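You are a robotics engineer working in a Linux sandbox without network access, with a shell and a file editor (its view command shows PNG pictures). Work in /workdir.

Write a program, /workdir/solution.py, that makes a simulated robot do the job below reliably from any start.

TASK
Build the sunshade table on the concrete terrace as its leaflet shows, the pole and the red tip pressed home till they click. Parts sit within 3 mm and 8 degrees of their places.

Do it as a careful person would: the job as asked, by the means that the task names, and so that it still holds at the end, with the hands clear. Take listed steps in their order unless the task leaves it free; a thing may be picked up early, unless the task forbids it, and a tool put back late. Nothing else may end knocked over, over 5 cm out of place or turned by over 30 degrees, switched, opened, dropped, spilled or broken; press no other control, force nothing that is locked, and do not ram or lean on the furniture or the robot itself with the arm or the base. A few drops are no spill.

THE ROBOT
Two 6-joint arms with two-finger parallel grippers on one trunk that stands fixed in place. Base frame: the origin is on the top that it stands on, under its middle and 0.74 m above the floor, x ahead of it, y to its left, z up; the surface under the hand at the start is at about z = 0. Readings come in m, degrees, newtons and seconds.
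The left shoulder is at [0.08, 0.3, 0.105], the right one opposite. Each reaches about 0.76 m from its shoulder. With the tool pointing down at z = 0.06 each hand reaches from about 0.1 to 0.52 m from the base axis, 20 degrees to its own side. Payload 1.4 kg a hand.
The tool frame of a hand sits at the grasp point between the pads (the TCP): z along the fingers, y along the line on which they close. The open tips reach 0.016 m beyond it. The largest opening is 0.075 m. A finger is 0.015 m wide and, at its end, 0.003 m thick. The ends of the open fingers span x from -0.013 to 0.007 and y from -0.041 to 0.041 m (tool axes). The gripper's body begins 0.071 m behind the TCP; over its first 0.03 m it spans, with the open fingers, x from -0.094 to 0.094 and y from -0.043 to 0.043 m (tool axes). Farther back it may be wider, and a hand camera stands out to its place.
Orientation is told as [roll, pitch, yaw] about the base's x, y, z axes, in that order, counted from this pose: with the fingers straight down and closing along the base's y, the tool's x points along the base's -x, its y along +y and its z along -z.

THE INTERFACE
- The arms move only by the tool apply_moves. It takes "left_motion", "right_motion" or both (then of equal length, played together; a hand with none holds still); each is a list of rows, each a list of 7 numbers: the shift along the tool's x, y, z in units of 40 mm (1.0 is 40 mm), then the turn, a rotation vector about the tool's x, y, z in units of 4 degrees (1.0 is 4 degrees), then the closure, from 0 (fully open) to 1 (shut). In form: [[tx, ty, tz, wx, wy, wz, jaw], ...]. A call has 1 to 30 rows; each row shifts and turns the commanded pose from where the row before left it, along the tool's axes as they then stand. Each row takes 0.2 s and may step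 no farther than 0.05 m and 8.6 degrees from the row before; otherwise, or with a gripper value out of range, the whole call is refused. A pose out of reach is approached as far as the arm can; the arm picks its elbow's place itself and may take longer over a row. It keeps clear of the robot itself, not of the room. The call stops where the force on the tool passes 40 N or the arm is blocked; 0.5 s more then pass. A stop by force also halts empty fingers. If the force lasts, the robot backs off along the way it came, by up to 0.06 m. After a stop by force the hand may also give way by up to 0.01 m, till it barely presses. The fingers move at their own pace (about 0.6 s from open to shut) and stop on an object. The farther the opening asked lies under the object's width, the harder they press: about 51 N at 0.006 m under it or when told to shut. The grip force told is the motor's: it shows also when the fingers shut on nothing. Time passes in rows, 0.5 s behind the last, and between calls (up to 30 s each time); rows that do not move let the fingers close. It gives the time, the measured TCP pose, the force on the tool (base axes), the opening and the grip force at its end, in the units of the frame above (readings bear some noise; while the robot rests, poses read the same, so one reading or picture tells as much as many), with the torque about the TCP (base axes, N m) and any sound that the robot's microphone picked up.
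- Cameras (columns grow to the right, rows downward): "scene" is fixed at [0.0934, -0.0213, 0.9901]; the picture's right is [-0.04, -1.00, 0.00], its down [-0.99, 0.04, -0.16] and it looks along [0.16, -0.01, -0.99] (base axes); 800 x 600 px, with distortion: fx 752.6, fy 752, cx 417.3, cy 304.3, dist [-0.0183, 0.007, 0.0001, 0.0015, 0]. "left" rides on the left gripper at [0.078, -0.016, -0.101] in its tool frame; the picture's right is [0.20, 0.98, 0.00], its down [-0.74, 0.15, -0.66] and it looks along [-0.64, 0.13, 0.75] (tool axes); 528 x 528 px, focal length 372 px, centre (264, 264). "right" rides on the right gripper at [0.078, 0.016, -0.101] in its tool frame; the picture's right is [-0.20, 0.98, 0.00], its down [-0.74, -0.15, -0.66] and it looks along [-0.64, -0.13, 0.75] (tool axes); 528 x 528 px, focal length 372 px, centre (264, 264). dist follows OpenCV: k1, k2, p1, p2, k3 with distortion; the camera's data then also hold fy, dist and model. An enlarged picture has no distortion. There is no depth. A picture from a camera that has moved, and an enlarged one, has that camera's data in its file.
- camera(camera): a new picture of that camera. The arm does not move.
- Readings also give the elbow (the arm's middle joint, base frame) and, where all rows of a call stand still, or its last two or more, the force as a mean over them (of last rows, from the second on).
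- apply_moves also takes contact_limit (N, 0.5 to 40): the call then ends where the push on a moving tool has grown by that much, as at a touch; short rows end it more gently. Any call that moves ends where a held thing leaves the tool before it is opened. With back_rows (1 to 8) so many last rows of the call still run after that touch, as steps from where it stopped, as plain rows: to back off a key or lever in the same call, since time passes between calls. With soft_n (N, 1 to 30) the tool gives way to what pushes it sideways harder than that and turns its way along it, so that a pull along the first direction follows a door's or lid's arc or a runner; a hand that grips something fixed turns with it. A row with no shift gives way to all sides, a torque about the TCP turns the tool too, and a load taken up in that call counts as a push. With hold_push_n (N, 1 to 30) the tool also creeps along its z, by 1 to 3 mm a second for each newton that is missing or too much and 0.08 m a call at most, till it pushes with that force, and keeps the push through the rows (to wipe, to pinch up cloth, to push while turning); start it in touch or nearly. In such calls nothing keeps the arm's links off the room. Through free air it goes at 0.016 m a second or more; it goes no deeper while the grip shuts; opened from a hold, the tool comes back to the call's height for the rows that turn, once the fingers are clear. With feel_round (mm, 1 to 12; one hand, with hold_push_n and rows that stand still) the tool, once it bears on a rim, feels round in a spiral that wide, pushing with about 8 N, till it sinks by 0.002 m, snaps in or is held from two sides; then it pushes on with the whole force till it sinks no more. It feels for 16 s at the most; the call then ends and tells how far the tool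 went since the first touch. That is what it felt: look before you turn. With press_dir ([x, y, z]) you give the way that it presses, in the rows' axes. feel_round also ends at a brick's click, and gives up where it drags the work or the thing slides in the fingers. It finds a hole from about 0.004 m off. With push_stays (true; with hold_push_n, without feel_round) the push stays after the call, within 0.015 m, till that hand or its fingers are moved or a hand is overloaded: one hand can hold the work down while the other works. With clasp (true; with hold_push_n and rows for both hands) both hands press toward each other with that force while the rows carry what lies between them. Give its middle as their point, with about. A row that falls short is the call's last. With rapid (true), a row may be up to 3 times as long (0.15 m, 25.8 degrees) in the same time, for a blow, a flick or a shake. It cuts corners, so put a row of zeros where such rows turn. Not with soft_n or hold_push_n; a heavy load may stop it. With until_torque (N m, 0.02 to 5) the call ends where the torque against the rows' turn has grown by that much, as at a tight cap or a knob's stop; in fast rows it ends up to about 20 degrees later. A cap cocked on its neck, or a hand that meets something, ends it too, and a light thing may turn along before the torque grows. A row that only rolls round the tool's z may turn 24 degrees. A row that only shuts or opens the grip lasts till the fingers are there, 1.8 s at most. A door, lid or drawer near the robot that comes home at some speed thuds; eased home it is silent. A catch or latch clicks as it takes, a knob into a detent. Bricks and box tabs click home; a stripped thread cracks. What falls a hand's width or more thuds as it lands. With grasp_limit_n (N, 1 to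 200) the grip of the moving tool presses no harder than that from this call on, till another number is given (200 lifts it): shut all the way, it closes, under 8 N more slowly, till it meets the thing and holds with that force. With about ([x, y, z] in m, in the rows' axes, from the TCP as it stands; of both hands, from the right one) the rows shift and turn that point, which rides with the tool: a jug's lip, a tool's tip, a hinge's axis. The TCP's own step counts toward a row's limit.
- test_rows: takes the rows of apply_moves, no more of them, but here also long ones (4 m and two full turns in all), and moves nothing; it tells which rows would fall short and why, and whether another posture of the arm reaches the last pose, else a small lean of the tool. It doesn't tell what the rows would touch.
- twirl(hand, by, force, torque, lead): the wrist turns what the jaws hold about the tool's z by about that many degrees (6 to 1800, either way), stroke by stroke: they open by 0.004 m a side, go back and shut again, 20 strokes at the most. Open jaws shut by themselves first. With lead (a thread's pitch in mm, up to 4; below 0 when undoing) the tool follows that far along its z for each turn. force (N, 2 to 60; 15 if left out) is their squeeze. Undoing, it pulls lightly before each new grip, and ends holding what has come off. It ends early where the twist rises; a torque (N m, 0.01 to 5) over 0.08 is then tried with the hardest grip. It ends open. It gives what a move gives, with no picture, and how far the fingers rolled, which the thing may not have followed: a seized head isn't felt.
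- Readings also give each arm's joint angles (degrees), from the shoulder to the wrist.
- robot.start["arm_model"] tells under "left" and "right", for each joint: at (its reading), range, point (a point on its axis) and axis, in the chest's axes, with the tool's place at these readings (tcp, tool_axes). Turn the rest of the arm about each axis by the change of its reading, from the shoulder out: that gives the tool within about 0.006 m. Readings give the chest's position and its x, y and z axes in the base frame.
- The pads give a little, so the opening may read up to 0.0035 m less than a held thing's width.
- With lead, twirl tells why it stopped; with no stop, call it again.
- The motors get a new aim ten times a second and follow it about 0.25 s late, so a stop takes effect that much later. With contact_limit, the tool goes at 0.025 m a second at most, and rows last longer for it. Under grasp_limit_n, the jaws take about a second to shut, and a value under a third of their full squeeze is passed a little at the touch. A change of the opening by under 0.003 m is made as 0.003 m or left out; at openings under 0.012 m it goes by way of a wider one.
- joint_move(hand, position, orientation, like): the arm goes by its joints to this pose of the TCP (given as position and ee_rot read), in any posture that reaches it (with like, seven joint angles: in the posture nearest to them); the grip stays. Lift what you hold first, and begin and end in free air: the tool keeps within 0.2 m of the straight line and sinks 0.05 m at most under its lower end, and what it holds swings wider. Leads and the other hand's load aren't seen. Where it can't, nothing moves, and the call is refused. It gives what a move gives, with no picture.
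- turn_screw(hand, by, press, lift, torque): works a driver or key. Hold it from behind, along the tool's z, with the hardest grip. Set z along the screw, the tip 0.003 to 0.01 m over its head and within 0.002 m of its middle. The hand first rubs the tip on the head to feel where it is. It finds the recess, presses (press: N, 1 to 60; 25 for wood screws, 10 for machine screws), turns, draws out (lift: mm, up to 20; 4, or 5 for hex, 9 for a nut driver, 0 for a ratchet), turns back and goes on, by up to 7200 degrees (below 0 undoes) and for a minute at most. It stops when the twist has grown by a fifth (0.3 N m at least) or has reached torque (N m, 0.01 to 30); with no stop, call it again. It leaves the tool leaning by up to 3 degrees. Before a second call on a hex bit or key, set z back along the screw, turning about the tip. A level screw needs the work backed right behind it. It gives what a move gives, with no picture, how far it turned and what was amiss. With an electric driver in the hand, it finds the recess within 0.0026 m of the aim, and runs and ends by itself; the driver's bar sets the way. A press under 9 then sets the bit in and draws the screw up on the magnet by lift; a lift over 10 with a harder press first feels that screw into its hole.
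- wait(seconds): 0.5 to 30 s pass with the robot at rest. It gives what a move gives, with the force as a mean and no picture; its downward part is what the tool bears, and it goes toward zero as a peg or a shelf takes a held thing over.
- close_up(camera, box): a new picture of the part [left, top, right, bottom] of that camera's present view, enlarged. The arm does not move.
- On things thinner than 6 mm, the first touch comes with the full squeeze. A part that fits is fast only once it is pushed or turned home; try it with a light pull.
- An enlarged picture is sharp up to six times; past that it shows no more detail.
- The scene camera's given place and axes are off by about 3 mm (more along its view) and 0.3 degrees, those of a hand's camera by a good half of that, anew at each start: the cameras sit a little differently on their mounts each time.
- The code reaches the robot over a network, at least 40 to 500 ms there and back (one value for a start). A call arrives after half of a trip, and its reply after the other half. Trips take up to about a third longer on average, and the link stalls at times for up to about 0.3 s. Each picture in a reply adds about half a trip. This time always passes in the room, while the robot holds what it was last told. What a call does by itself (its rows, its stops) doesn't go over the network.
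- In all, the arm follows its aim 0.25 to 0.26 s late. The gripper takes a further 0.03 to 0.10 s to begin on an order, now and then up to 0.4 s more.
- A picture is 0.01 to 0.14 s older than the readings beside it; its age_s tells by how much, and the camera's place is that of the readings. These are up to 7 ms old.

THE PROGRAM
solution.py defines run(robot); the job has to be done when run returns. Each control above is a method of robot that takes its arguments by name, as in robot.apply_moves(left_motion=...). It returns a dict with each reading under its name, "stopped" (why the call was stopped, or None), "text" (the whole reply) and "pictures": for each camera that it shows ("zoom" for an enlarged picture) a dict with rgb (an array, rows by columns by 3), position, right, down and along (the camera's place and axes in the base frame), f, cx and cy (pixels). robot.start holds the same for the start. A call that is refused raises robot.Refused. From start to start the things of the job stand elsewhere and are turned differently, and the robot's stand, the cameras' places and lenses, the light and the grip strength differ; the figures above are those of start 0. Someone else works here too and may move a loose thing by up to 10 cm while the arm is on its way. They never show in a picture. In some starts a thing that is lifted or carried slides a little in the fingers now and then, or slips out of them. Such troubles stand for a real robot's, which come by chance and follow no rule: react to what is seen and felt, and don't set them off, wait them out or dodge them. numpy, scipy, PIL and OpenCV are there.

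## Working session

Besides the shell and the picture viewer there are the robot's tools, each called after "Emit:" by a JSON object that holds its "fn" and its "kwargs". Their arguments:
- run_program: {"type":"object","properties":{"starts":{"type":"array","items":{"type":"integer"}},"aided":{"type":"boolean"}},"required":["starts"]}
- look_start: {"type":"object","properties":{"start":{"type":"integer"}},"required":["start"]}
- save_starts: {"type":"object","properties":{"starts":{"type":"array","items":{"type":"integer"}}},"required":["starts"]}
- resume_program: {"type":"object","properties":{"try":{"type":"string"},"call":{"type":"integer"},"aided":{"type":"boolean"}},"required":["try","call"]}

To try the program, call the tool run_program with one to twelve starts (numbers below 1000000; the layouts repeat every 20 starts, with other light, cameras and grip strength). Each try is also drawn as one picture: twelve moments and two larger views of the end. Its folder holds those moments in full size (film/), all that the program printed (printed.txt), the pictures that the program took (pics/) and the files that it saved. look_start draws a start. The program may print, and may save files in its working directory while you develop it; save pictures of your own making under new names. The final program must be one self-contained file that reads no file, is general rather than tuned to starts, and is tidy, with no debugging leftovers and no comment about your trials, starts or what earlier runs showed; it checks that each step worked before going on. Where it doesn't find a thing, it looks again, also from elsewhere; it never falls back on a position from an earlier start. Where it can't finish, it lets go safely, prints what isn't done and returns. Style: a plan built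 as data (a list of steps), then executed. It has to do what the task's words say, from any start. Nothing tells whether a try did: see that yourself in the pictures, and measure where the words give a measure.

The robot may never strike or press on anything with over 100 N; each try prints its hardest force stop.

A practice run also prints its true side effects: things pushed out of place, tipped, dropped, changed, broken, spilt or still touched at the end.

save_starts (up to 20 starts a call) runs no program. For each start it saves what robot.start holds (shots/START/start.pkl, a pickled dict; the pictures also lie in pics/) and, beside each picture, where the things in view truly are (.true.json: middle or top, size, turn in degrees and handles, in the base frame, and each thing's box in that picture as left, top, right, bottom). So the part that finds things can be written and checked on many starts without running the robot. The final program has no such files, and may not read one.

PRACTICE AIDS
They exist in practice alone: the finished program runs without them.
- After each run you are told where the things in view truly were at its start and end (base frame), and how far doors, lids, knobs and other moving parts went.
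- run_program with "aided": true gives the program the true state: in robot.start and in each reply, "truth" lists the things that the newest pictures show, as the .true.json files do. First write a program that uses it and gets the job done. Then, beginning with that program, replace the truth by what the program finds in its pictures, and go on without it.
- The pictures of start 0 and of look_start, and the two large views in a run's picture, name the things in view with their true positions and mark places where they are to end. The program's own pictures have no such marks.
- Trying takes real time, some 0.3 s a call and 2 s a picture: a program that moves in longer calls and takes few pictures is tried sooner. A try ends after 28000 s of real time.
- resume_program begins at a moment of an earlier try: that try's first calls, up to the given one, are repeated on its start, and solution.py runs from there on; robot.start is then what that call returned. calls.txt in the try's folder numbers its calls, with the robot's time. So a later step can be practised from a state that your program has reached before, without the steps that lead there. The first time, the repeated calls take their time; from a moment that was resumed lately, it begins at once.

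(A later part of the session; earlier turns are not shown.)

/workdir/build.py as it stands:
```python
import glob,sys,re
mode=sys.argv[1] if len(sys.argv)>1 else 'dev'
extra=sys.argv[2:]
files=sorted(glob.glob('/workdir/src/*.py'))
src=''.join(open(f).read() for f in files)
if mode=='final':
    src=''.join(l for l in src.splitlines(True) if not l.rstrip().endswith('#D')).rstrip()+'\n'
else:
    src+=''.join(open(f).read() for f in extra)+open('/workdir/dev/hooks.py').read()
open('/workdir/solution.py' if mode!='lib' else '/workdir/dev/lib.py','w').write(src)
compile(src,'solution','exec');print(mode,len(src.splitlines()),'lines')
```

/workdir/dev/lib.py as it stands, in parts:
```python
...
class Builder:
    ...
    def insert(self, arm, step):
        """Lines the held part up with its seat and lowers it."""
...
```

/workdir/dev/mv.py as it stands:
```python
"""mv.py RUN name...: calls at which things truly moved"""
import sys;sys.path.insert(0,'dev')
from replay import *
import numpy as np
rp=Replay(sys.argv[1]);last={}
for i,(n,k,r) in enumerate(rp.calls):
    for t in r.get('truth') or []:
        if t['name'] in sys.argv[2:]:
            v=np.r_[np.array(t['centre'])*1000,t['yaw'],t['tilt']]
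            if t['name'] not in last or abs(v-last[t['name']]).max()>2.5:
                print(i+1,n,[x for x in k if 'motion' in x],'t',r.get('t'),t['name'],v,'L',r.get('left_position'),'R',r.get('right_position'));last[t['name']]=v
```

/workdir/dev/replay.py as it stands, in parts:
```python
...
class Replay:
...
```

```bash
cd /workdir && cat > dev/yw.py <<'EOF'
import sys;sys.path.insert(0,'dev')
from replay import *
import numpy as np
rp=Replay(sys.argv[1]);a,b=map(int,sys.argv[3:5])
for i,(n,k,r) in list(enumerate(rp.calls))[a:b]:
    for t in r.get('truth') or []:
        if t['name']==sys.argv[2]:
            h='left' if 'left_motion' in k else 'right'
            if n=='apply_moves': print(i+1,'rows',len(k[h+'_motion']),'jaw %.2f'%k[h+'_motion'][-1][-1],t['centre'],t['yaw'],t['tilt'],r[h+'_position'],r[h+'_ee_rot'],r[h+'_grip_width'],r[h+'_wrist_force'])
EOF
python3 dev/yw.py runs/025_start49 "small canopy" 884 904; python3 dev/yw.py runs/025_start50 "small canopy" 962 982;  python3 dev/yw.py runs/025_start42 "large canopy" 648 666; python3 dev/mv.py runs/025_start50 "round table top" | head -12
```

```text
885 rows 1 jaw 0.49 [0.33, -0.03, 0.132] -146.0 0 [0.3268, -0.026, 0.2072] [-0.5, -25.3, 92.5] 0.0384 [0.2, 0.2, -0.4]
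886 rows 2 jaw 0.49 [0.33, -0.03, 0.132] -146.0 0 [0.3272, -0.0255, 0.1922] [0.3, -24.7, 92.2] 0.0384 [1.0, 0.7, 0.4]
887 rows 2 jaw 0.49 [0.33, -0.03, 0.132] -146.0 0 [0.327, -0.0256, 0.1809] [0.1, -24.7, 92.7] 0.0384 [1.2, 0.8, 0.6]
888 rows 2 jaw 0.49 [0.33, -0.03, 0.132] -146.0 0 [0.3283, -0.025, 0.1678] [0.0, -24.7, 92.7] 0.0384 [0.8, 1.4, 0.4]
889 rows 2 jaw 0.49 [0.33, -0.03, 0.132] -146.0 0 [0.3277, -0.0249, 0.1566] [-0.7, -25.2, 93.0] 0.0384 [0.8, 0.9, 0.5]
890 rows 1 jaw 0.49 [0.33, -0.03, 0.132] -146.0 0 [0.3262, -0.0264, 0.1543] [-0.7, -25.2, 93.0] 0.0384 [1.4, 0.4, 0.7]
891 rows 1 jaw 1.00 [0.329, -0.03, 0.132] -146.0 0 [0.3257, -0.026, 0.1543] [-0.6, -25.2, 93.0] 0.0167 [0.6, -0.7, -0.1]
892 rows 4 jaw 1.00 [0.329, -0.03, 0.132] -146.0 0 [0.3257, -0.0257, 0.1542] [-0.6, -25.3, 93.0] 0.0167 [-0.2, 0.2, 0.0]
893 rows 1 jaw 1.00 [0.329, -0.03, 0.132] -146.0 0 [0.3256, -0.0251, 0.1543] [-0.5, -25.4, 93.0] 0.0167 [-0.9, -1.1, -0.9]
894 rows 4 jaw 1.00 [0.329, -0.03, 0.133] -130.0 1 [0.3274, -0.0273, 0.1548] [-1.5, -25.3, 109.4] 0.0167 [-0.5, -1.1, -4.0]
895 rows 4 jaw 1.00 [0.329, -0.03, 0.133] -130.0 1 [0.3274, -0.0273, 0.1548] [-1.5, -25.3, 109.4] 0.0167 [-1.6, -0.5, -3.5]
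896 rows 1 jaw 1.00 [0.329, -0.031, 0.132] -130.0 1 [0.3263, -0.0283, 0.1529] [-0.7, -25.2, 109.2] 0.0167 [-0.5, 0.4, 0.9]
897 rows 1 jaw 0.60 [0.329, -0.03, 0.132] -132.0 0 [0.3214, -0.0298, 0.1526] [0.6, -25.2, 108.8] 0.0296 [-0.8, -0.6, 0.1]
898 rows 2 jaw 0.60 [0.329, -0.03, 0.133] -137.0 0 [0.3214, -0.0307, 0.1626] [1.3, -25.0, 108.5] 0.0296 [-0.4, -0.9, -1.0]
899 rows 2 jaw 0.60 [0.329, -0.03, 0.132] -153.0 0 [0.3206, -0.0309, 0.177] [1.6, -24.9, 108.4] 0.0296 [-0.2, -0.5, -1.8]
900 rows 2 jaw 0.60 [0.329, -0.03, 0.132] -153.0 0 [0.3197, -0.0307, 0.1911] [1.7, -24.8, 108.5] 0.0296 [-1.0, -0.6, -1.0]
901 rows 1 jaw 0.60 [0.329, -0.03, 0.132] -153.0 0 [0.3221, -0.0294, 0.1944] [0.9, -25.1, 108.8] 0.0296 [-1.5, -0.1, -1.3]
902 rows 3 jaw 0.63 [0.329, -0.03, 0.132] -153.0 0 [0.2728, 0.4747, 0.4203] [0.1, -65.4, 40.0] 0.0274 [-0.9, -0.7, -0.5]
903 rows 3 jaw 0.60 [0.329, -0.03, 0.132] -153.0 0 [0.3221, -0.0291, 0.1946] [0.9, -25.1, 108.8] 0.0296 [-0.2, -0.1, -1.4]
904 rows 30 jaw 0.60 [0.329, -0.03, 0.132] -153.0 0 [0.2934, -0.4869, 0.1986] [-2.2, -65.5, -35.2] 0.0296 [1.2, -1.0, 0.2]
963 rows 2 jaw 0.49 [0.362, -0.105, 0.132] 59.0 0 [0.3641, -0.1073, 0.185] [1.5, -24.9, 77.6] 0.0384 [1.0, 0.8, 0.7]
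964 rows 1 jaw 0.49 [0.362, -0.105, 0.132] 59.0 0 [0.3622, -0.1083, 0.1843] [1.5, -24.9, 77.6] 0.0384 [0.5, 0.5, 0.7]
965 rows 2 jaw 0.49 [0.362, -0.105, 0.132] 59.0 0 [0.3607, -0.1085, 0.1735] [1.5, -24.9, 77.6] 0.0384 [0.4, 0.2, 0.3]
966 rows 2 jaw 0.49 [0.362, -0.105, 0.132] 59.0 0 [0.3617, -0.108, 0.161] [1.5, -24.9, 77.6] 0.0384 [1.6, -0.2, 0.5]
967 rows 1 jaw 0.49 [0.362, -0.105, 0.132] 59.0 0 [0.3602, -0.1075, 0.1531] [1.4, -25.0, 77.8] 0.0384 [1.1, 0.6, 0.9]
968 rows 1 jaw 1.00 [0.362, -0.104, 0.132] 59.0 0 [0.3605, -0.1076, 0.1523] [1.4, -25.2, 77.8] 0.0163 [0.6, 0.0, 0.9]
969 rows 4 jaw 1.00 [0.362, -0.104, 0.132] 59.0 0 [0.3605, -0.1076, 0.1524] [1.4, -25.2, 77.8] 0.0163 [0.1, 0.5, 0.6]
970 rows 1 jaw 1.00 [0.363, -0.104, 0.133] 59.0 0 [0.3604, -0.1065, 0.1532] [1.1, -25.4, 78.0] 0.0163 [-0.2, -0.2, -0.6]
971 rows 4 jaw 1.00 [0.361, -0.104, 0.133] 74.0 0 [0.3616, -0.1077, 0.1537] [1.0, -25.2, 92.9] 0.0163 [-1.6, -0.4, -3.5]
972 rows 4 jaw 1.00 [0.361, -0.104, 0.133] 74.0 0 [0.3617, -0.1078, 0.1538] [1.0, -25.2, 92.9] 0.0163 [-1.7, -1.0, -3.0]
973 rows 1 jaw 1.00 [0.361, -0.105, 0.133] 74.0 1 [0.3603, -0.1091, 0.1528] [1.5, -24.9, 92.7] 0.0163 [0.6, 0.0, 0.3]
974 rows 1 jaw 0.61 [0.361, -0.104, 0.132] 71.0 0 [0.3548, -0.1118, 0.1506] [3.2, -24.2, 92.0] 0.0293 [-0.9, 0.5, -0.2]
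975 rows 2 jaw 0.61 [0.362, -0.105, 0.132] 57.0 0 [0.3544, -0.1125, 0.1646] [3.5, -24.0, 91.9] 0.0296 [-0.2, 0.3, -1.0]
976 rows 2 jaw 0.61 [0.362, -0.105, 0.132] 57.0 0 [0.3539, -0.1125, 0.1797] [3.8, -23.9, 91.8] 0.0293 [-0.9, -0.4, -1.1]
977 rows 2 jaw 0.61 [0.362, -0.105, 0.132] 57.0 0 [0.3534, -0.1128, 0.1932] [4.1, -23.8, 91.7] 0.0293 [-1.9, 0.6, -1.3]
978 rows 3 jaw 0.73 [0.362, -0.105, 0.132] 57.0 0 [0.1974, 0.4153, 0.196] [0.0, -37.1, 40.3] 0.0201 [0.7, 0.1, -0.4]
979 rows 3 jaw 0.61 [0.362, -0.105, 0.132] 57.0 0 [0.3535, -0.1128, 0.1933] [4.0, -23.8, 91.7] 0.0293 [-1.1, -0.7, -0.4]
980 rows 1 jaw 0.61 [0.362, -0.105, 0.132] 57.0 0 [0.3533, -0.1128, 0.1954] [4.1, -23.8, 91.7] 0.0293 [-2.6, 0.0, -1.4]
981 rows 1 jaw 0.50 [0.362, -0.105, 0.132] 57.0 0 [0.3529, -0.1124, 0.1955] [4.2, -23.8, 91.5] 0.0372 [-0.9, -0.3, -0.3]
982 rows 1 jaw 0.50 [0.362, -0.105, 0.132] 57.0 0 [0.3526, -0.1117, 0.1955] [4.2, -23.8, 91.6] 0.0372 [-0.4, -1.8, -1.6]
649 rows 2 jaw 0.49 [0.281, -0.031, 0.109] -37.0 0 [0.2776, -0.0284, 0.1675] [-1.4, -23.5, 14.5] 0.0382 [0.7, 1.0, 0.2]
650 rows 2 jaw 0.49 [0.281, -0.031, 0.109] -37.0 0 [0.2779, -0.0276, 0.155] [-1.3, -23.6, 14.5] 0.0382 [1.9, 1.1, 0.9]
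651 rows 2 jaw 0.49 [0.281, -0.031, 0.109] -37.0 0 [0.2779, -0.028, 0.1421] [-1.4, -23.5, 14.4] 0.0382 [0.0, 0.7, 0.5]
652 rows 1 jaw 0.49 [0.281, -0.031, 0.109] -37.0 0 [0.278, -0.0281, 0.1369] [-1.4, -23.5, 14.4] 0.0382 [0.8, 1.5, 0.4]
653 rows 1 jaw 1.00 [0.281, -0.032, 0.109] -37.0 0 [0.2781, -0.0287, 0.1361] [-1.5, -23.8, 14.4] 0.0172 [1.4, 0.9, -0.3]
654 rows 4 jaw 1.00 [0.281, -0.032, 0.109] -37.0 0 [0.2781, -0.0287, 0.1361] [-1.5, -23.8, 14.4] 0.0172 [0.1, 0.9, -0.5]
655 rows 1 jaw 1.00 [0.281, -0.03, 0.109] -37.0 0 [0.2784, -0.0273, 0.1361] [-1.2, -24.0, 14.3] 0.0172 [-0.4, -1.2, 0.6]
656 rows 3 jaw 1.00 [0.281, -0.031, 0.113] -50.0 1 [0.278, -0.0261, 0.1397] [-0.7, -24.5, 1.5] 0.0172 [-1.9, -1.9, -1.0]
657 rows 4 jaw 1.00 [0.281, -0.031, 0.113] -50.0 1 [0.2779, -0.026, 0.1398] [-0.7, -24.5, 1.5] 0.0172 [-0.5, -2.5, -1.4]
658 rows 1 jaw 1.00 [0.28, -0.032, 0.112] -50.0 1 [0.2773, -0.0281, 0.1392] [-1.4, -24.3, 1.8] 0.0172 [0.0, 0.5, -0.6]
659 rows 1 jaw 0.60 [0.281, -0.032, 0.109] -50.0 0 [0.2757, -0.0338, 0.1386] [-2.7, -23.9, 2.0] 0.0302 [-0.3, -0.1, 0.2]
660 rows 2 jaw 0.60 [0.281, -0.031, 0.109] -60.0 1 [0.2741, -0.0358, 0.1495] [-3.2, -23.6, 2.2] 0.0302 [-0.9, -1.3, -1.5]
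661 rows 1 jaw 0.60 [0.28, -0.031, 0.109] -60.0 0 [0.275, -0.0346, 0.1506] [-3.2, -23.6, 2.2] 0.0302 [-0.1, -0.7, 0.0]
662 rows 2 jaw 0.60 [0.28, -0.031, 0.109] -60.0 0 [0.2761, -0.0338, 0.1658] [-3.3, -23.6, 2.1] 0.0302 [-1.1, -0.1, 0.1]
663 rows 2 jaw 0.60 [0.28, -0.031, 0.109] -60.0 0 [0.2756, -0.0343, 0.1813] [-3.3, -23.5, 2.2] 0.0302 [-0.5, -0.9, -1.2]
664 rows 2 jaw 0.60 [0.28, -0.031, 0.109] -60.0 0 [0.276, -0.0341, 0.1924] [-3.2, -23.6, 2.2] 0.0302 [-1.2, -1.0, -0.9]
665 rows 3 jaw 0.10 [0.28, -0.031, 0.109] -60.0 0 [0.1988, 0.4156, 0.1997] [0.2, -37.0, 39.4] 0.0678 [0.6, 0.0, -0.3]
666 rows 3 jaw 0.60 [0.28, -0.031, 0.109] -60.0 0 [0.276, -0.034, 0.1925] [-3.2, -23.6, 2.1] 0.0302 [-0.4, -0.4, -1.2]
1 apply_moves ['left_motion'] t 1.9 round table top [290.  35.  15. -45.   0.] L [0.3018, 0.2957, 0.209] R [0.3963, -0.295, 0.1241]
422 apply_moves ['left_motion'] t 698.1 round table top [290.  36.  18. -45.   0.] L [0.2928, 0.0516, 0.0213] R [-0.0839, -0.6981, 0.1125]
423 apply_moves ['left_motion'] t 699.2 round table top [287.  38.  25. -45.   1.] L [0.2901, 0.0536, 0.0286] R [-0.084, -0.6981, 0.1125]
424 apply_moves ['left_motion'] t 700.0 round table top [290.  36.  15. -44.   0.] L [0.2929, 0.0514, 0.0321] R [-0.084, -0.6981, 0.1124]
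449 apply_moves ['right_motion'] t 740.3 round table top [291.  36.  15. -58.   0.] L [0.1966, 0.4154, 0.1951] R [0.2809, 0.0288, 0.0312]
451 apply_moves ['right_motion'] t 742.5 round table top [290.  35.  22. -58.   1.] L [0.1966, 0.4154, 0.1952] R [0.2802, 0.0284, 0.0392]
452 apply_moves ['right_motion'] t 743.3 round table top [290.  35.  33. -58.   1.] L [0.1966, 0.4154, 0.1952] R [0.2808, 0.0282, 0.0503]
454 apply_moves ['right_motion'] t 747.7 round table top [358. -98. 168. -77.   1.] L [0.1966, 0.4154, 0.1954] R [0.3495, -0.1041, 0.1822]
455 apply_moves ['right_motion'] t 748.6 round table top [ 360. -107.  170.  -78.    1.] L [0.1967, 0.4155, 0.1953] R [0.3517, -0.1124, 0.1838]
458 apply_moves ['right_motion'] t 751.1 round table top [ 361. -107.  174.  -78.    0.] L [0.1967, 0.4155, 0.1954] R [0.3524, -0.1126, 0.1882]
468 apply_moves ['right_motion'] t 768.7 round table top [ 360. -106.  168.  -78.    0.] L [0.3073, -0.0095, 0.1674] R [0.3504, -0.11, 0.182]
472 apply_moves ['right_motion'] t 772.0 round table top [ 360. -105.  164.  -78.    0.] L [0.3071, -0.0095, 0.1671] R [0.351, -0.1102, 0.1785]
```

```bash
cd /workdir && ls && wc -l src/* && cat src/80_build.py
```

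```text
build.py
dev
pics
runs
shots
solution.py
src
src_023
start0
view
    23 src/00_head.py
    86 src/10_math.py
   137 src/20_shapes.py
   146 src/25_kit.py
   215 src/30_vision.py
    73 src/40_chain.py
   263 src/42_arm.py
   113 src/50_room.py
   191 src/60_setup.py
   186 src/65_find.py
   219 src/70_grasp.py
   249 src/75_sight.py
   284 src/80_build.py
  2185 total


# ---------------------------------------------------------------- building

ATTEMPTS = 8


class Builder:
    """Carries out the steps of the plan."""

    def __init__(self, robot):
        self.bench = Bench(robot)
        self.room, self.finder, self.planner = self.bench.room, Finder(self.bench), Planner(self.bench)
        self.gauge = Gauge(self.bench, self.finder)
        self.misses, self.placed = 0, None

    def holder(self):
        return next((arm for arm in self.room.arms if arm.held), None)

    def clear_off(self, arm):
        """Rises straight up till the hand and what it holds are clear of everything."""
        tools = shift(z=np.arange(0, 170, 6) * MM) @ arm.tool
        q = arm.solve(tools)
        reachable = np.logical_and.accumulate(arm.chain.slack(q) > 1 * DEG)
        best = np.argmax(np.minimum(self.room.gap(arm, q), 12 * MM) + reachable)
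        if not best:
            return
        if arm.held:
            left = arm.glide(tools[best], arm.in_hand[:3, 3], 1.2 * MM, 10 * MM, wriggles=3)
        else:
            left = arm.glide(tools[best], across=2.5 * MM, step=15 * MM)
        if left > 6 * MM:
            raise Trouble('the %s hand does not come free' % arm.hand)

    def grip(self, pick):
        """Takes hold of a part, after a last look at it."""
        arm, part = pick.arm, pick.part
        part.pose = pick.part_pose
        grasp = inverse(part.pose) @ pick.tool
        width, rise = grip_width(part.shape, grasp), self.planner.headroom(part, part.pose, pick.tool)
        self.bench.rest(self.room.other(arm))
        arm.open(width + max(pick.spread, SPREADS[0]))
        self.room.travel(arm, arm.solve(shift(z=rise) @ pick.tool))
        if not self.gauge.before_grip(arm, part):
            part.pose = pick.part_pose
            if part is not self.placed and part.seat is None:
                part.lose()
            raise Trouble('the %s is no longer where it was' % part.name)
        if pick.spread < SPREADS[0]:
            arm.open(width + pick.spread)
        goal = part.pose @ grasp
        lowest = (carry(goal, FINGER[:, :3])[:, 2] - FINGER[:, 3]).min() - self.bench.ground(part.middle)
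        goal = shift(z=max(0, 0.8 * MM - lowest)) @ goal
        across = min(1.5 * MM, pick.spread / 6)
        arm.settle(shift(z=arm.tool[2, 3] - goal[2, 3]) @ goal, across=across)
        left = arm.glide(goal, across=across, step=12 * MM)
        if left > 4 * MM:
            raise Trouble('the hand does not get down to the %s' % part.name)
        with suppress(Trouble):
            arm.shut(part.kind.squeeze)
        log('  gripped', arm.hand, 'width %.1f of %.1f' % (arm.width / MM, width / MM), 'left %.1f' % (left / MM))  #D
        if not 0.85 * width - 2.5 * MM < arm.width < width + 3 * MM:
            arm.open(width + pick.spread)
            raise Trouble('the fingers did not close on the %s' % part.name)
        part.pose = pose(place=-arm.tool[:3, 1] * (inverse(arm.tool) @ part.pose @ shift(z=grasp[2, 3]))[1, 3]) @ part.pose
        arm.hold(part)

    def let_go(self, arm, frame):
        """Opens the fingers a little and draws back; the part is then expected at a pose."""
        part = arm.held
        arm.relax(TOUCH / 2 if part.clicked else -TOUCH * (part.kind is TIP))
        arm.open(arm.width + 13 * MM)
        part.pose = frame
        self.clear_off(arm)

    def lay_down(self, arm, wanted=None):
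        """Puts the held part down: at the pose wanted if it can, else wherever it goes best."""
        part = arm.held
        frame, lift = self.planner.drop_off(arm, wanted)
        self.room.travel(arm, arm.solve(shift(z=30 * MM) @ lift @ frame @ inverse(arm.in_hand)))
        with suppress(Trouble):
            self.gauge.in_fingers(arm)
        goal, foot = lift @ frame @ inverse(arm.in_hand), arm.in_hand[:3, 3]
        slotted = part.kind is POLE and frame[2, 2] > 0.7
        arm.settle(shift(z=20 * MM) @ goal, foot)
        left = arm.glide(shift(z=-2 * MM) @ goal, foot, (2 - slotted) * MM, 4 * MM, wriggles=slotted)
        if slotted and left > 8 * MM:
            raise Trouble('the pole does not go back into its stand')
        self.let_go(arm, frame)

    def take(self, pick):
        """Picks a part up, and lays it down again if the pick is to that end."""
        self.misses = 0
        self.grip(pick)
        self.clear_off(pick.arm)
        self.gauge.in_fingers(pick.arm)
        if pick.stop is not None:
            self.lay_down(pick.arm, pick.stop)

    def fetch(self, step):
        """Gets a step's part into a hand in such a way that it can be built in."""
        for _ in range(4):
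            self.take(self.planner.plan(self.finder.survey(step.kind), step))
            if self.holder():
                return
        raise Trouble('the %s does not come to lie as it should' % step.kind.name)

    def insert(self, arm, step):
        """Lines the held part up with its seat and lowers it."""
        part, helper = arm.held, self.room.other(arm)
        frame = self.planner.release(arm, step)
        hover = (POLE_TOP if step.on_pole else DECK) + HOVER

        def tool_for(height):
            return shift(z=height - frame[2, 3]) @ frame @ inverse(arm.in_hand)

        self.bench.rest(helper)
        self.room.travel(arm, arm.solve(tool_for(hover)))
        arm.settle(tool_for(hover), arm.in_hand[:3, 3])
        heights = hover + 25 * MM, hover, (hover + frame[2, 3]) / 2, frame[2, 3]
        self.gauge.line_up(arm, step, [arm.solve(tool_for(height)) for height in heights])
        entry = (arm.in_hand @ shift(z=hover - HOVER - step.mouth * MM))[:3, 3]
        arm.settle(tool_for(hover), entry, 1 * MM, 0.7 * DEG)
        arm.glide(tool_for(step.mouth * MM + 5 * MM), entry, 1 * MM, 5 * MM)
        lead = min(7, 0.6 * (step.mouth - step.seat[1])) * MM
        arm.glide(tool_for(step.mouth * MM - lead), entry, 0.6 * MM, 2 * MM, wriggles=1 if step.press else 2)
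        log('  entered, left %.1f' % (-arm.miss(tool_for(step.mouth * MM - lead), entry)[0][2] / MM))  #D
        self.gauge.check_entry(arm, step)
        if step.press and leverage(arm, arm.q) < PRESS_LEVER:
            self.press(arm, step.press)
        else:
            line = shift(*-arm.miss(tool_for(frame[2, 3]), entry)[0][:2])
            stride = (6 if step.on_pole else 2) * MM
            arm.glide(line @ tool_for(frame[2, 3]), entry, 0.8 * MM, stride, wriggles=0 if step.press else 3)
        log('  lowered, left %.1f' % (-arm.miss(tool_for(frame[2, 3]), entry)[0][2] / MM), 'drop %.0f' % (frame[2, 3] / MM - step.seat[1]), 'lever %.0f' % (leverage(arm, arm.q) / MM))  #D
        self.placed = part
        self.let_go(arm, shift(z=step.seat[1] * MM - frame[2, 3]) @ frame)

    def press(self, arm, most):
        arm.shut(200)
        arm.held.clicked = arm.press(arm.in_hand[:3, 3], most)

    def press_from_above(self, part, step):
        """Takes a part that stands loose in its seat with the hand that can push best, and presses it."""
        self.bench.rest()
        pick = self.planner.plan_press(part)
        self.grip(pick)
        log('  lever %.0f' % (leverage(pick.arm, pick.arm.q) / MM))  #D
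        self.press(pick.arm, 39)
        self.let_go(pick.arm, self.bench.terrace.pose @ seat_of(step))

    def check(self, part, step):
        """Sees to it that a part let go at its seat sits there, pressed home if need be; then it counts as built."""
        off = np.eye(4) if part.clicked else self.gauge.inspect(part, step)
        if off is None:
            expected = part.pose
            part.lose()
            try:
                self.finder.survey(part.kind)
            finally:
                self.placed, part.pose = (part, expected) if part.pose is None else (None, part.pose)
            raise Trouble('the %s is not seen at its seat' % part.name)
        if step.press and not part.clicked and upright(off):
            self.press_from_above(part, step)
            if not part.clicked:
                raise Trouble('the %s has not clicked' % part.name)
        self.placed = None
        if not part.clicked and not seated(off, part.kind):
            self.take(self.planner.plan([part], step))
            raise Trouble('the %s did not sit as it should' % part.name)
        true_seat(part)  #D
        part.seat = seat_of(step) @ spin(heading(off[:, 0]))
        part.pose = self.bench.terrace.pose @ part.seat

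    def turn_true(self, part):
        """Turns a canopy on the pole by its hub, back to its place."""
        pick, seat = self.planner.plan_press(part), self.bench.terrace.pose @ part.seat
        arm = pick.arm
        self.grip(pick)
        angle = wrap(heading(seat[:, 0]) - heading(part.pose[:, 0]), part.kind.period * DEG)
        arm.relax(TOUCH / 2)
        arm.nudge(np.zeros(3), angle * EZ, arm.in_hand[:3, 3])
        log('  turning by %.1f' % (angle / DEG), 'got %.1f' % (wrap(heading(seat[:, 0]) - heading(part.pose[:, 0]), part.kind.period * DEG) / DEG))  #D
        self.let_go(arm, seat)

    def review(self):
        """Sees to a canopy that has been turned since it was built in; a canopy over it has to come off first."""
        self.bench.rest()
        top = self.bench.built()[-1:]
        for part in self.gauge.turned_canopies()[-1:]:
            if part.kind is LARGE_CANOPY and top[0].kind is SMALL_CANOPY:
                top[0].seat = None
                self.take(self.planner.plan(top, PLAN[-2]))
                if self.holder():
                    self.lay_down(self.holder())
            else:
                self.turn_true(part)
            raise Trouble('the %s had been turned' % part.name)

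    def attempt(self, step):
        """Carries a step on from where it stands; after two misses with one grasp, the part is taken anew."""
        arm = self.holder()
        if arm and (self.misses > 1 or arm.held.kind is not step.kind):
            self.lay_down(arm)
        elif arm:
            self.bench.rest()
            self.bench.follow_terrace()
        if not self.holder() and not self.placed:
            self.review()
            self.fetch(step)
        if self.holder():
            self.misses += 1
            self.insert(self.holder(), step)
        self.check(self.placed, step)

    def free_hand(self, arm, step):
        """Gets a hand into free air after a trouble; a part that has clicked or is stuck is left where it is."""
        part = arm.held
        if part and part.seat is not None:
            return self.let_go(arm, part.pose)
        with suppress(Trouble):
            arm.send([arm.aim] * 3)
            if part and arm.width < 0.5 * grip_width(part.shape, inverse(arm.in_hand)):
                part.lose()
                arm.open(20 * MM)
            elif part and arm.clicked:
                part.clicked, self.placed = True, part
            if not arm.held or part is not self.placed:
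                return self.clear_off(arm)
        if not arm.held:
            arm.open(arm.width + 8 * MM)
            return self.clear_off(arm)
        off = inverse(self.bench.terrace.pose @ seat_of(step)) @ part.pose
        entered = norm(off[:2, 3]) < 8 * MM and off[2, 3] < (step.mouth - step.seat[1]) * MM
        if entered or part is self.placed or part.lowest() < self.bench.ground(part.middle) + 15 * MM:
            self.placed = part if entered else self.placed
            self.let_go(arm, part.pose)

    def to_do(self):
        return PLAN[len(self.bench.built()):]

    def build(self):
        """Carries out the steps of the plan in their order, with several attempts at each, and reviews the work."""
        attempts = Counter()
        while True:
            step = (self.to_do() or PLAN[-1:])[0]
            if attempts[step.name] == ATTEMPTS:
                return
            self.planner.whim = attempts[step.name]
            attempts[step.name] += 1
            try:
                log('=====', step.name)  #D
                if not self.to_do():
                    return self.review()
                self.attempt(step)
            except (Trouble, ValueError) as trouble:
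                print('%s: %s' % (step.name, trouble))
                log('TROUBLE', trouble if isinstance(trouble, Trouble) else traceback.format_exc())  #D
                for arm in self.room.arms:
                    with suppress(Trouble):
                        self.free_hand(arm, step)

    def finish(self):
        """Puts down what a hand still holds, takes both hands away from the work and tells what isn't done."""
        arm, turned = self.holder(), []
        with suppress(Exception):
            if arm:
                self.lay_down(arm)
        with suppress(Exception):
            self.bench.rest()
            turned = self.gauge.turned_canopies()
        faults = [step.name for step in self.to_do()] + ['turning the %s true' % part.name for part in turned]
        print('Not done: ' + '; '.join(faults) if faults else 'The sunshade table is built.')


def run(robot):
    builder = Builder(robot)
    try:
        builder.bench.prepare()
        builder.build()
    except Exception as trouble:
        print('Cannot go on:', trouble)
        log(traceback.format_exc())  #D
    builder.finish()
```

```bash
cd /workdir && cat src/42_arm.py
```

```text
def ball_row(a, b, radius, spacing):
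    """Balls from a to b, all in mm."""
    n = int(np.ceil(norm(np.subtract(b, a)) / spacing)) + 1
    return np.c_[np.linspace(a, b, n), np.full(n, radius)] * MM


JAW = 75 * MM
PADS = shift(z=9 * MM)
FINGER = np.vstack([ball_row((back + r, r, z), (front - r, r, z), r, 1.5 * r + 3) for z, back, front, r in (
    (14, -8, 7, 2), (9, -12, 7, 2.6), (2, -18, 7, 3.4), (-6, -25, 7.5, 4.2), (-16, -34, 8, 5.2),
    (-28, -47, 9, 7), (-41, -68, 9, 9.5), (-57, -96, 10, 13))])
PALM = np.vstack([ball_row((-81, y, -71), (-3, y, -71), 14, 20) for y in (-29, 0, 29)] + [
    ball_row((-45, 0, -105), (-45, 0, -180), 32, 25), ball_row((-72, 0, -100), (-72, 0, -100), 24, 1),
    ball_row((-10, 0, -125), (66, 0, -116), 10, 13)])
LINKS = (ball_row((0, 0, 70), (0, 0, 264), 40, 45),
         np.vstack([ball_row((-5, 0, -5), (-45, 0, 5), 52, 50), ball_row((-58, 0, 25), (0, 0, 252), 38, 40)]),
         np.vstack([ball_row((0, 0, 30), (0, 0, 30), 38, 1), ball_row((-35, 0, 74), (-62, 0, 74), 36, 30)]))
# The fingers, and their ends most of all, may come closer to the work than the rest of an arm.
NIMBLE = np.r_[np.ones(sum(map(len, LINKS)) + len(PALM) + 1), np.tile(np.where(FINGER[:, 2] > 0, 6, 2.5), 2)]
STIFFNESS = np.array([80, 80, 80, 10, 10, 10])
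BACKLASH = 0.14 * DEG
TOUCH = 2.0
WRIGGLES = 2.5, 3.5, 5
# Expected size of an arm's errors: base pose, joint zeros, camera mount, backlash.
DOUBT = np.r_[np.array([15, 8, 8]) * MM, np.full(3, 1 * DEG), np.array([0.6, 0.5, 0.5, 4, 3, 3]) * DEG,
              np.full(3, 2 * MM), np.full(3, 0.2 * DEG), 0.4]


class Arm:
    """One arm: turns readings into true poses, and true poses into rows."""

    def __init__(self, robot, hand):
        self.robot, self.hand, self.chain = robot, hand, Chain(robot.start, hand)
        self.aim = self.reading = tool_reading(robot.start, hand)
        self.bracket = inverse(self.reading) @ camera_reading(robot.start['pictures'][hand])
        self.q = self.chain.joints(self.reading)
        self.column = ball_row((0, 0, -60), (0, 0, 5), 58, 70) + np.r_[self.chain.foot, 0]
        self.lag, self.closure, self.width, self.wrench = 0.0, 0.0, JAW, np.zeros(6)
        self.held, self.in_hand, self.clicked = None, None, False
        self.white, self.sightings, self.drift, self.stops = np.ones(3), [], np.eye(4), []
        self.believe(np.zeros(len(DOUBT)))

    def believe(self, errors):
        self.errors, self.base = errors, twist(errors[:6])
        self.offsets, self.mount = errors[6:12], self.bracket @ twist(errors[12:18])

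    def calibrate(self, camera, pivot, covariance):
        """Adds a camera pose measured round a pivot, and fits the arm's errors to all such."""
        noise = np.diag(np.r_[np.full(3, 0.4 * MM), np.full(3, 0.08 * DEG)] ** 2)
        weight = np.linalg.cholesky(np.linalg.inv(covariance + noise)).T
        self.sightings.append((self.q, self.lag, camera, pivot, weight))
        q, lag, camera, pivot, weight = map(np.array, zip(*self.sightings))

        def misfit(x):
            self.believe(x * DOUBT)
            off = inverse(pivot) @ self.tool_at(q, lag) @ self.mount @ inverse(camera) @ pivot
            return np.r_[(weight @ np.c_[off[:, :3, 3], turn_of(off[:, :3, :3])][..., None]).ravel(), x]

        self.drift = np.eye(4)
        self.believe(DOUBT * least_squares(misfit, self.errors / DOUBT, loss='soft_l1', f_scale=2, max_nfev=12).x)

    def frames(self, q, lag=0.0):
        q = q + self.offsets + np.multiply.outer(lag * (1 + self.errors[18]), np.eye(6)[0])
        return [self.drift @ self.base @ frame for frame in self.chain.frames(q)]

    def tool_at(self, q, lag=0.0):
        return self.frames(q, lag)[-1]

    @property
    def tool(self):
        return self.tool_at(self.q, self.lag)

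    def solve(self, tool):
        return self.chain.joints(inverse(self.drift @ self.base) @ tool) - self.offsets

    def balls(self, q, width, load=np.zeros((0, 3))):
        """Centres and radii of balls round the arm, and round a load's points in the tool's frame."""
        frames, finger = self.frames(q), FINGER + [0, width / 2, 0, 0]
        camera = np.r_[self.mount[:3, 3] - 13 * MM * self.mount[:3, 2], 20 * MM]
        hand = np.vstack([PALM, camera, finger, finger * [1, -1, 1, 1], np.c_[load, np.zeros(len(load))]])
        groups = [*zip(frames, LINKS), (frames[-1], hand)]
        return (np.concatenate([carry(frame, balls[:, :3]) for frame, balls in groups], -2),
                np.concatenate([balls[:, 3] for _, balls in groups]))

    def load(self):
        return carry(self.in_hand, self.held.shape.skin) if self.held else np.zeros((0, 3))

    def body(self, q=None):
        centres, radii = self.balls(self.q if q is None else q, self.width)
        return Balls(np.vstack([np.c_[centres, radii], self.column]))

    def note(self, reading):
        q = self.chain.joints(reading)
        self.lag = np.clip(self.lag + self.q[0] - q[0], -BACKLASH, BACKLASH)
        self.reading, self.q = reading, q
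        if self.held:
            self.held.pose = self.tool @ self.in_hand

    def hold(self, thing):
        self.held, self.in_hand = thing, inverse(self.tool) @ thing.pose

    def look(self, point=None, span=None):
        """A picture from the hand's camera once it is still, enlarged round a point if one is given."""
        for _ in range(3):
            before, whole = self.reading, View(self.robot.start['pictures'][self.hand], self.tool @ self.mount)
            picture = photograph(self.robot, self.hand, whole, point, span)
            self.note(camera_reading(picture) @ inverse(self.bracket))
            if norm((self.reading - before)[:3, 3]) < 0.8 * MM and abs(self.reading - before).max() < 0.5 * DEG:
                break
        return View(picture, self.tool @ self.mount, self.white)

    def trust(self, view):
        """Takes a fitted view of its own camera as the truth about where the hand is just now."""
        self.drift = view.pose @ inverse(self.tool @ self.mount) @ self.drift

    def send(self, aims, **options):
        """Plays rows that lead the commanded pose through the aims, which are in the readings' terms."""
        for first in range(0, len(aims), 30):
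            path = np.array([self.aim, *aims[first:first + 30]])
            steps = inverse(path[:-1]) @ path[1:]
            rows = np.c_[steps[:, :3, 3] / 0.04, turn_of(steps[:, :3, :3]) / (4 * DEG), np.full(len(steps), self.closure)]
            try:
                reply = self.robot.apply_moves(**{self.hand + '_motion': rows.tolist()}, **options)
            except self.robot.Refused as refusal:
                raise Trouble('the %s arm refused a move: %s' % (self.hand, refusal))
            self.aim, self.width = path[-1], reply[self.hand + '_grip_width']
            self.wrench = np.r_[reply[self.hand + '_wrist_force'], reply[self.hand + '_ft_torque']]
            self.clicked |= any(sound in reply['text'].lower() for sound in ('click', 'snap'))
            self.note(tool_reading(reply, self.hand))
            heard(reply)  #D
            if reply['stopped'] or 'out of reach' in reply['text']:
                self.aim = self.reading
                self.stops.append(self.q)
                raise Trouble('the %s arm was stopped: %s' % (self.hand, reply['stopped'] or 'out of reach'))

    def straight(self, aim, pace=20 * MM):
        """Aims that take the commanded pose straight to the last of them."""
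        move, swing = aim[:3, 3] - self.aim[:3, 3], turn_of(self.aim[:3, :3].T @ aim[:3, :3])
        n = 1 + int(max(norm(move) / pace, norm(swing) / (5 * DEG)))
        share = np.arange(1, n + 1)[:, None] / n
        return pose(self.aim[:3, :3] @ turn(share * swing), self.aim[:3, 3] + share * move)

    def nudge(self, move, swing=np.zeros(3), point=np.zeros(3), pace=10 * MM):
        """Shifts the commanded pose and turns it about a point of the tool's frame."""
        pivot = pose(place=carry(self.aim, point[None])[0])
        self.send(self.straight(pivot @ twist(np.r_[move, swing]) @ inverse(pivot) @ self.aim, pace))

    def miss(self, goal, point):
        """What a point of the tool's frame lacks of where a goal pose has it, and the turn that the tool lacks."""
        return carry(goal - self.tool, point[None])[0], turn_of(goal[:3, :3] @ self.tool[:3, :3].T)

    def settle(self, goal, point=np.zeros(3), across=1.5 * MM, askew=1 * DEG):
        """Goes to a pose through free air, and works off what the soft joints leave of the move."""
        for count in range(7):
            move, swing = self.miss(goal, point)
            if norm(move[:2]) < across and abs(move[2]) < 3 * MM and norm(swing) < askew:
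                break
            gain = 0.75 if count else 1
            self.nudge(gain * move, gain * swing * (norm(swing) > 0.7 * askew), point)

    def glide(self, goal, point=np.zeros(3), across=1 * MM, step=6 * MM, wriggles=0):
        """Goes up or down to a pose in steps, each only while a point of the tool keeps to the plumb line.

        Gives the height that is left: more than a millimetre or so if something is in the way.
        A held part that sticks in a close fit is wriggled, up to so many times at one place.
        """
        way = np.sign(self.miss(goal, point)[0][2])
        least, unanswered, waited, tried = np.inf, 0.0, 0, 0
        for _ in range(200):
            move, swing = self.miss(goal, point)
            left = way * move[2]
            trace('glide', move / MM, swing / DEG, self.wrench[:3])  #D
            if left < least - 0.7 * MM:
                least, unanswered = left, 0.0
            if left < 1 * MM:
                break
            resistance = -way * self.wrench[2] - way
            if unanswered > 22 * MM or resistance > (4 if unanswered > 5 * MM else 8):
                self.relax(way * TOUCH)
                if left < 3 * MM or tried == wriggles:
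                    break
                self.wriggle(point, way * WRIGGLES[tried])
                move, unanswered, tried = self.miss(goal, point)[0], 0.0, tried + 1
                log('  wriggled from %.1f to' % (left / MM), move / MM)  #D
                if way * move[2] < left - 1.5 * MM:
                    goal, tried = shift(*-move[:2]) @ goal, 0
                continue
            waited = 0 if norm(move[:2]) < across * (1 + 0.15 * waited) else waited + 1
            advance = 0 if waited else np.clip(left, 1.5 * MM, step)
            unanswered += advance
            self.nudge(np.r_[0.75 * move[:2], way * advance], 0.3 * swing * (norm(swing) > 0.7 * DEG), point)
        return left

    def straining(self, aim, wrenches):
        """Aims, from a given one, at which the soft joints give the tool so much more force and torque."""
        return self.chain.tool(self.chain.joints(aim) + wrenches @ self.chain.jacobian(self.q) / STIFFNESS)

    def pushing(self, aim, forces, point):
        return self.straining(aim, np.concatenate([forces, np.cross(self.reading[:3, :3] @ point, forces)], -1))

    def relax(self, push=0.0):
        """Takes the strain out of the joints, but for a push up or down, so that the hand stays put when it comes free."""
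        for _ in range(3):
            self.send([self.aim] * 4)
            trace('relax', self.wrench[:3], self.wrench[3:] * 10, self.tool[:3, 3] / MM)  #D
            excess = self.wrench + push * np.eye(6)[2]
            self.send(self.straight(self.straining(self.aim, 0.9 * excess)))
            if norm(excess[:3]) < 5:
                break

    def wriggle(self, point, push):
        """Pushes a point of the tool up or down with a force that leans every way in turn."""
        beat = np.arange(1, 23)
        lean = 0.65 * abs(push) * np.clip(np.minimum(beat - 1, 22 - beat) / 3, 0, 1)
        more = (push - np.sign(push) * TOUCH) * np.minimum(beat / 3, 1)
        self.send(self.pushing(self.aim, np.c_[lean * np.cos(beat * np.pi / 4), lean * np.sin(beat * np.pi / 4), more], point))
        self.relax(np.sign(push) * TOUCH)

    def press(self, point, most):
        """Presses a point of the tool straight down, harder and harder till something clicks; tells whether it did."""
        slack, start = self.straining(self.aim, self.wrench * [0.5, 0.5, 1, 0.5, 0.5, 0.5]), self.tool[2, 3]
        for force in np.arange(6, most + 1, 3):
            self.send(self.straight(self.pushing(slack, -force * EZ, point), 4 * MM))
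            trace('press', force, self.tool[:3, 3] / MM, self.wrench[:3])  #D
            if self.clicked or self.tool[2, 3] < start - 18 * MM:
                break
        self.relax(-TOUCH)
        return self.clicked

    def follow(self, route):
        """Goes through free air by a list of joint angles."""
        qs = np.vstack([np.linspace(a, b, 2 + int(abs(b - a).max() / (0.3 * DEG)))[1:]
                        for a, b in zip(route, route[1:])])
        tools = self.chain.tool(qs)
        steps = inverse(tools[:-1]) @ tools[1:]
        effort = np.maximum(norm(steps[:, :3, 3]) / (28 * MM), norm(turn_of(steps[:, :3, :3])) / (5.5 * DEG))
        effort = np.r_[0, np.cumsum(effort)]
        inner = np.linspace(0, effort[-1], 3 + int(effort[-1]))[1:-1]
        marks = np.r_[inner[0] / 2, inner, (inner[-1] + effort[-1]) / 2]
        self.drift = np.eye(4)
        aims = tools[np.searchsorted(effort, marks)]
        self.send([*self.straight(aims[0]), *aims[1:], tools[-1]])

    def open(self, width):
        self.held, self.closure = None, np.clip(1 - width / JAW, 0, 1)
        self.send([self.aim])

    def shut(self, force):
        self.closure, self.clicked = 1.0, False
        self.send([self.aim], grasp_limit_n=force)


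def photograph(robot, camera, whole, point, span):
    """A camera's picture; with a point, the part of its whole view that spans so much round it."""
    if point is not None:
        half = max(whole.size[0] / 12, 0.5 * span * whole.focal / norm(point - whole.eye))
        half = np.minimum(half * whole.size / whole.size[1], whole.size / 2)
        middle = np.clip(whole.pixels(point), half, whole.size - half)
        box = [int(v) for v in np.r_[middle - half, middle + half]]
        return robot.close_up(camera=camera, box=box)['pictures']['zoom']
    return robot.camera(camera=camera)['pictures'][camera]
```

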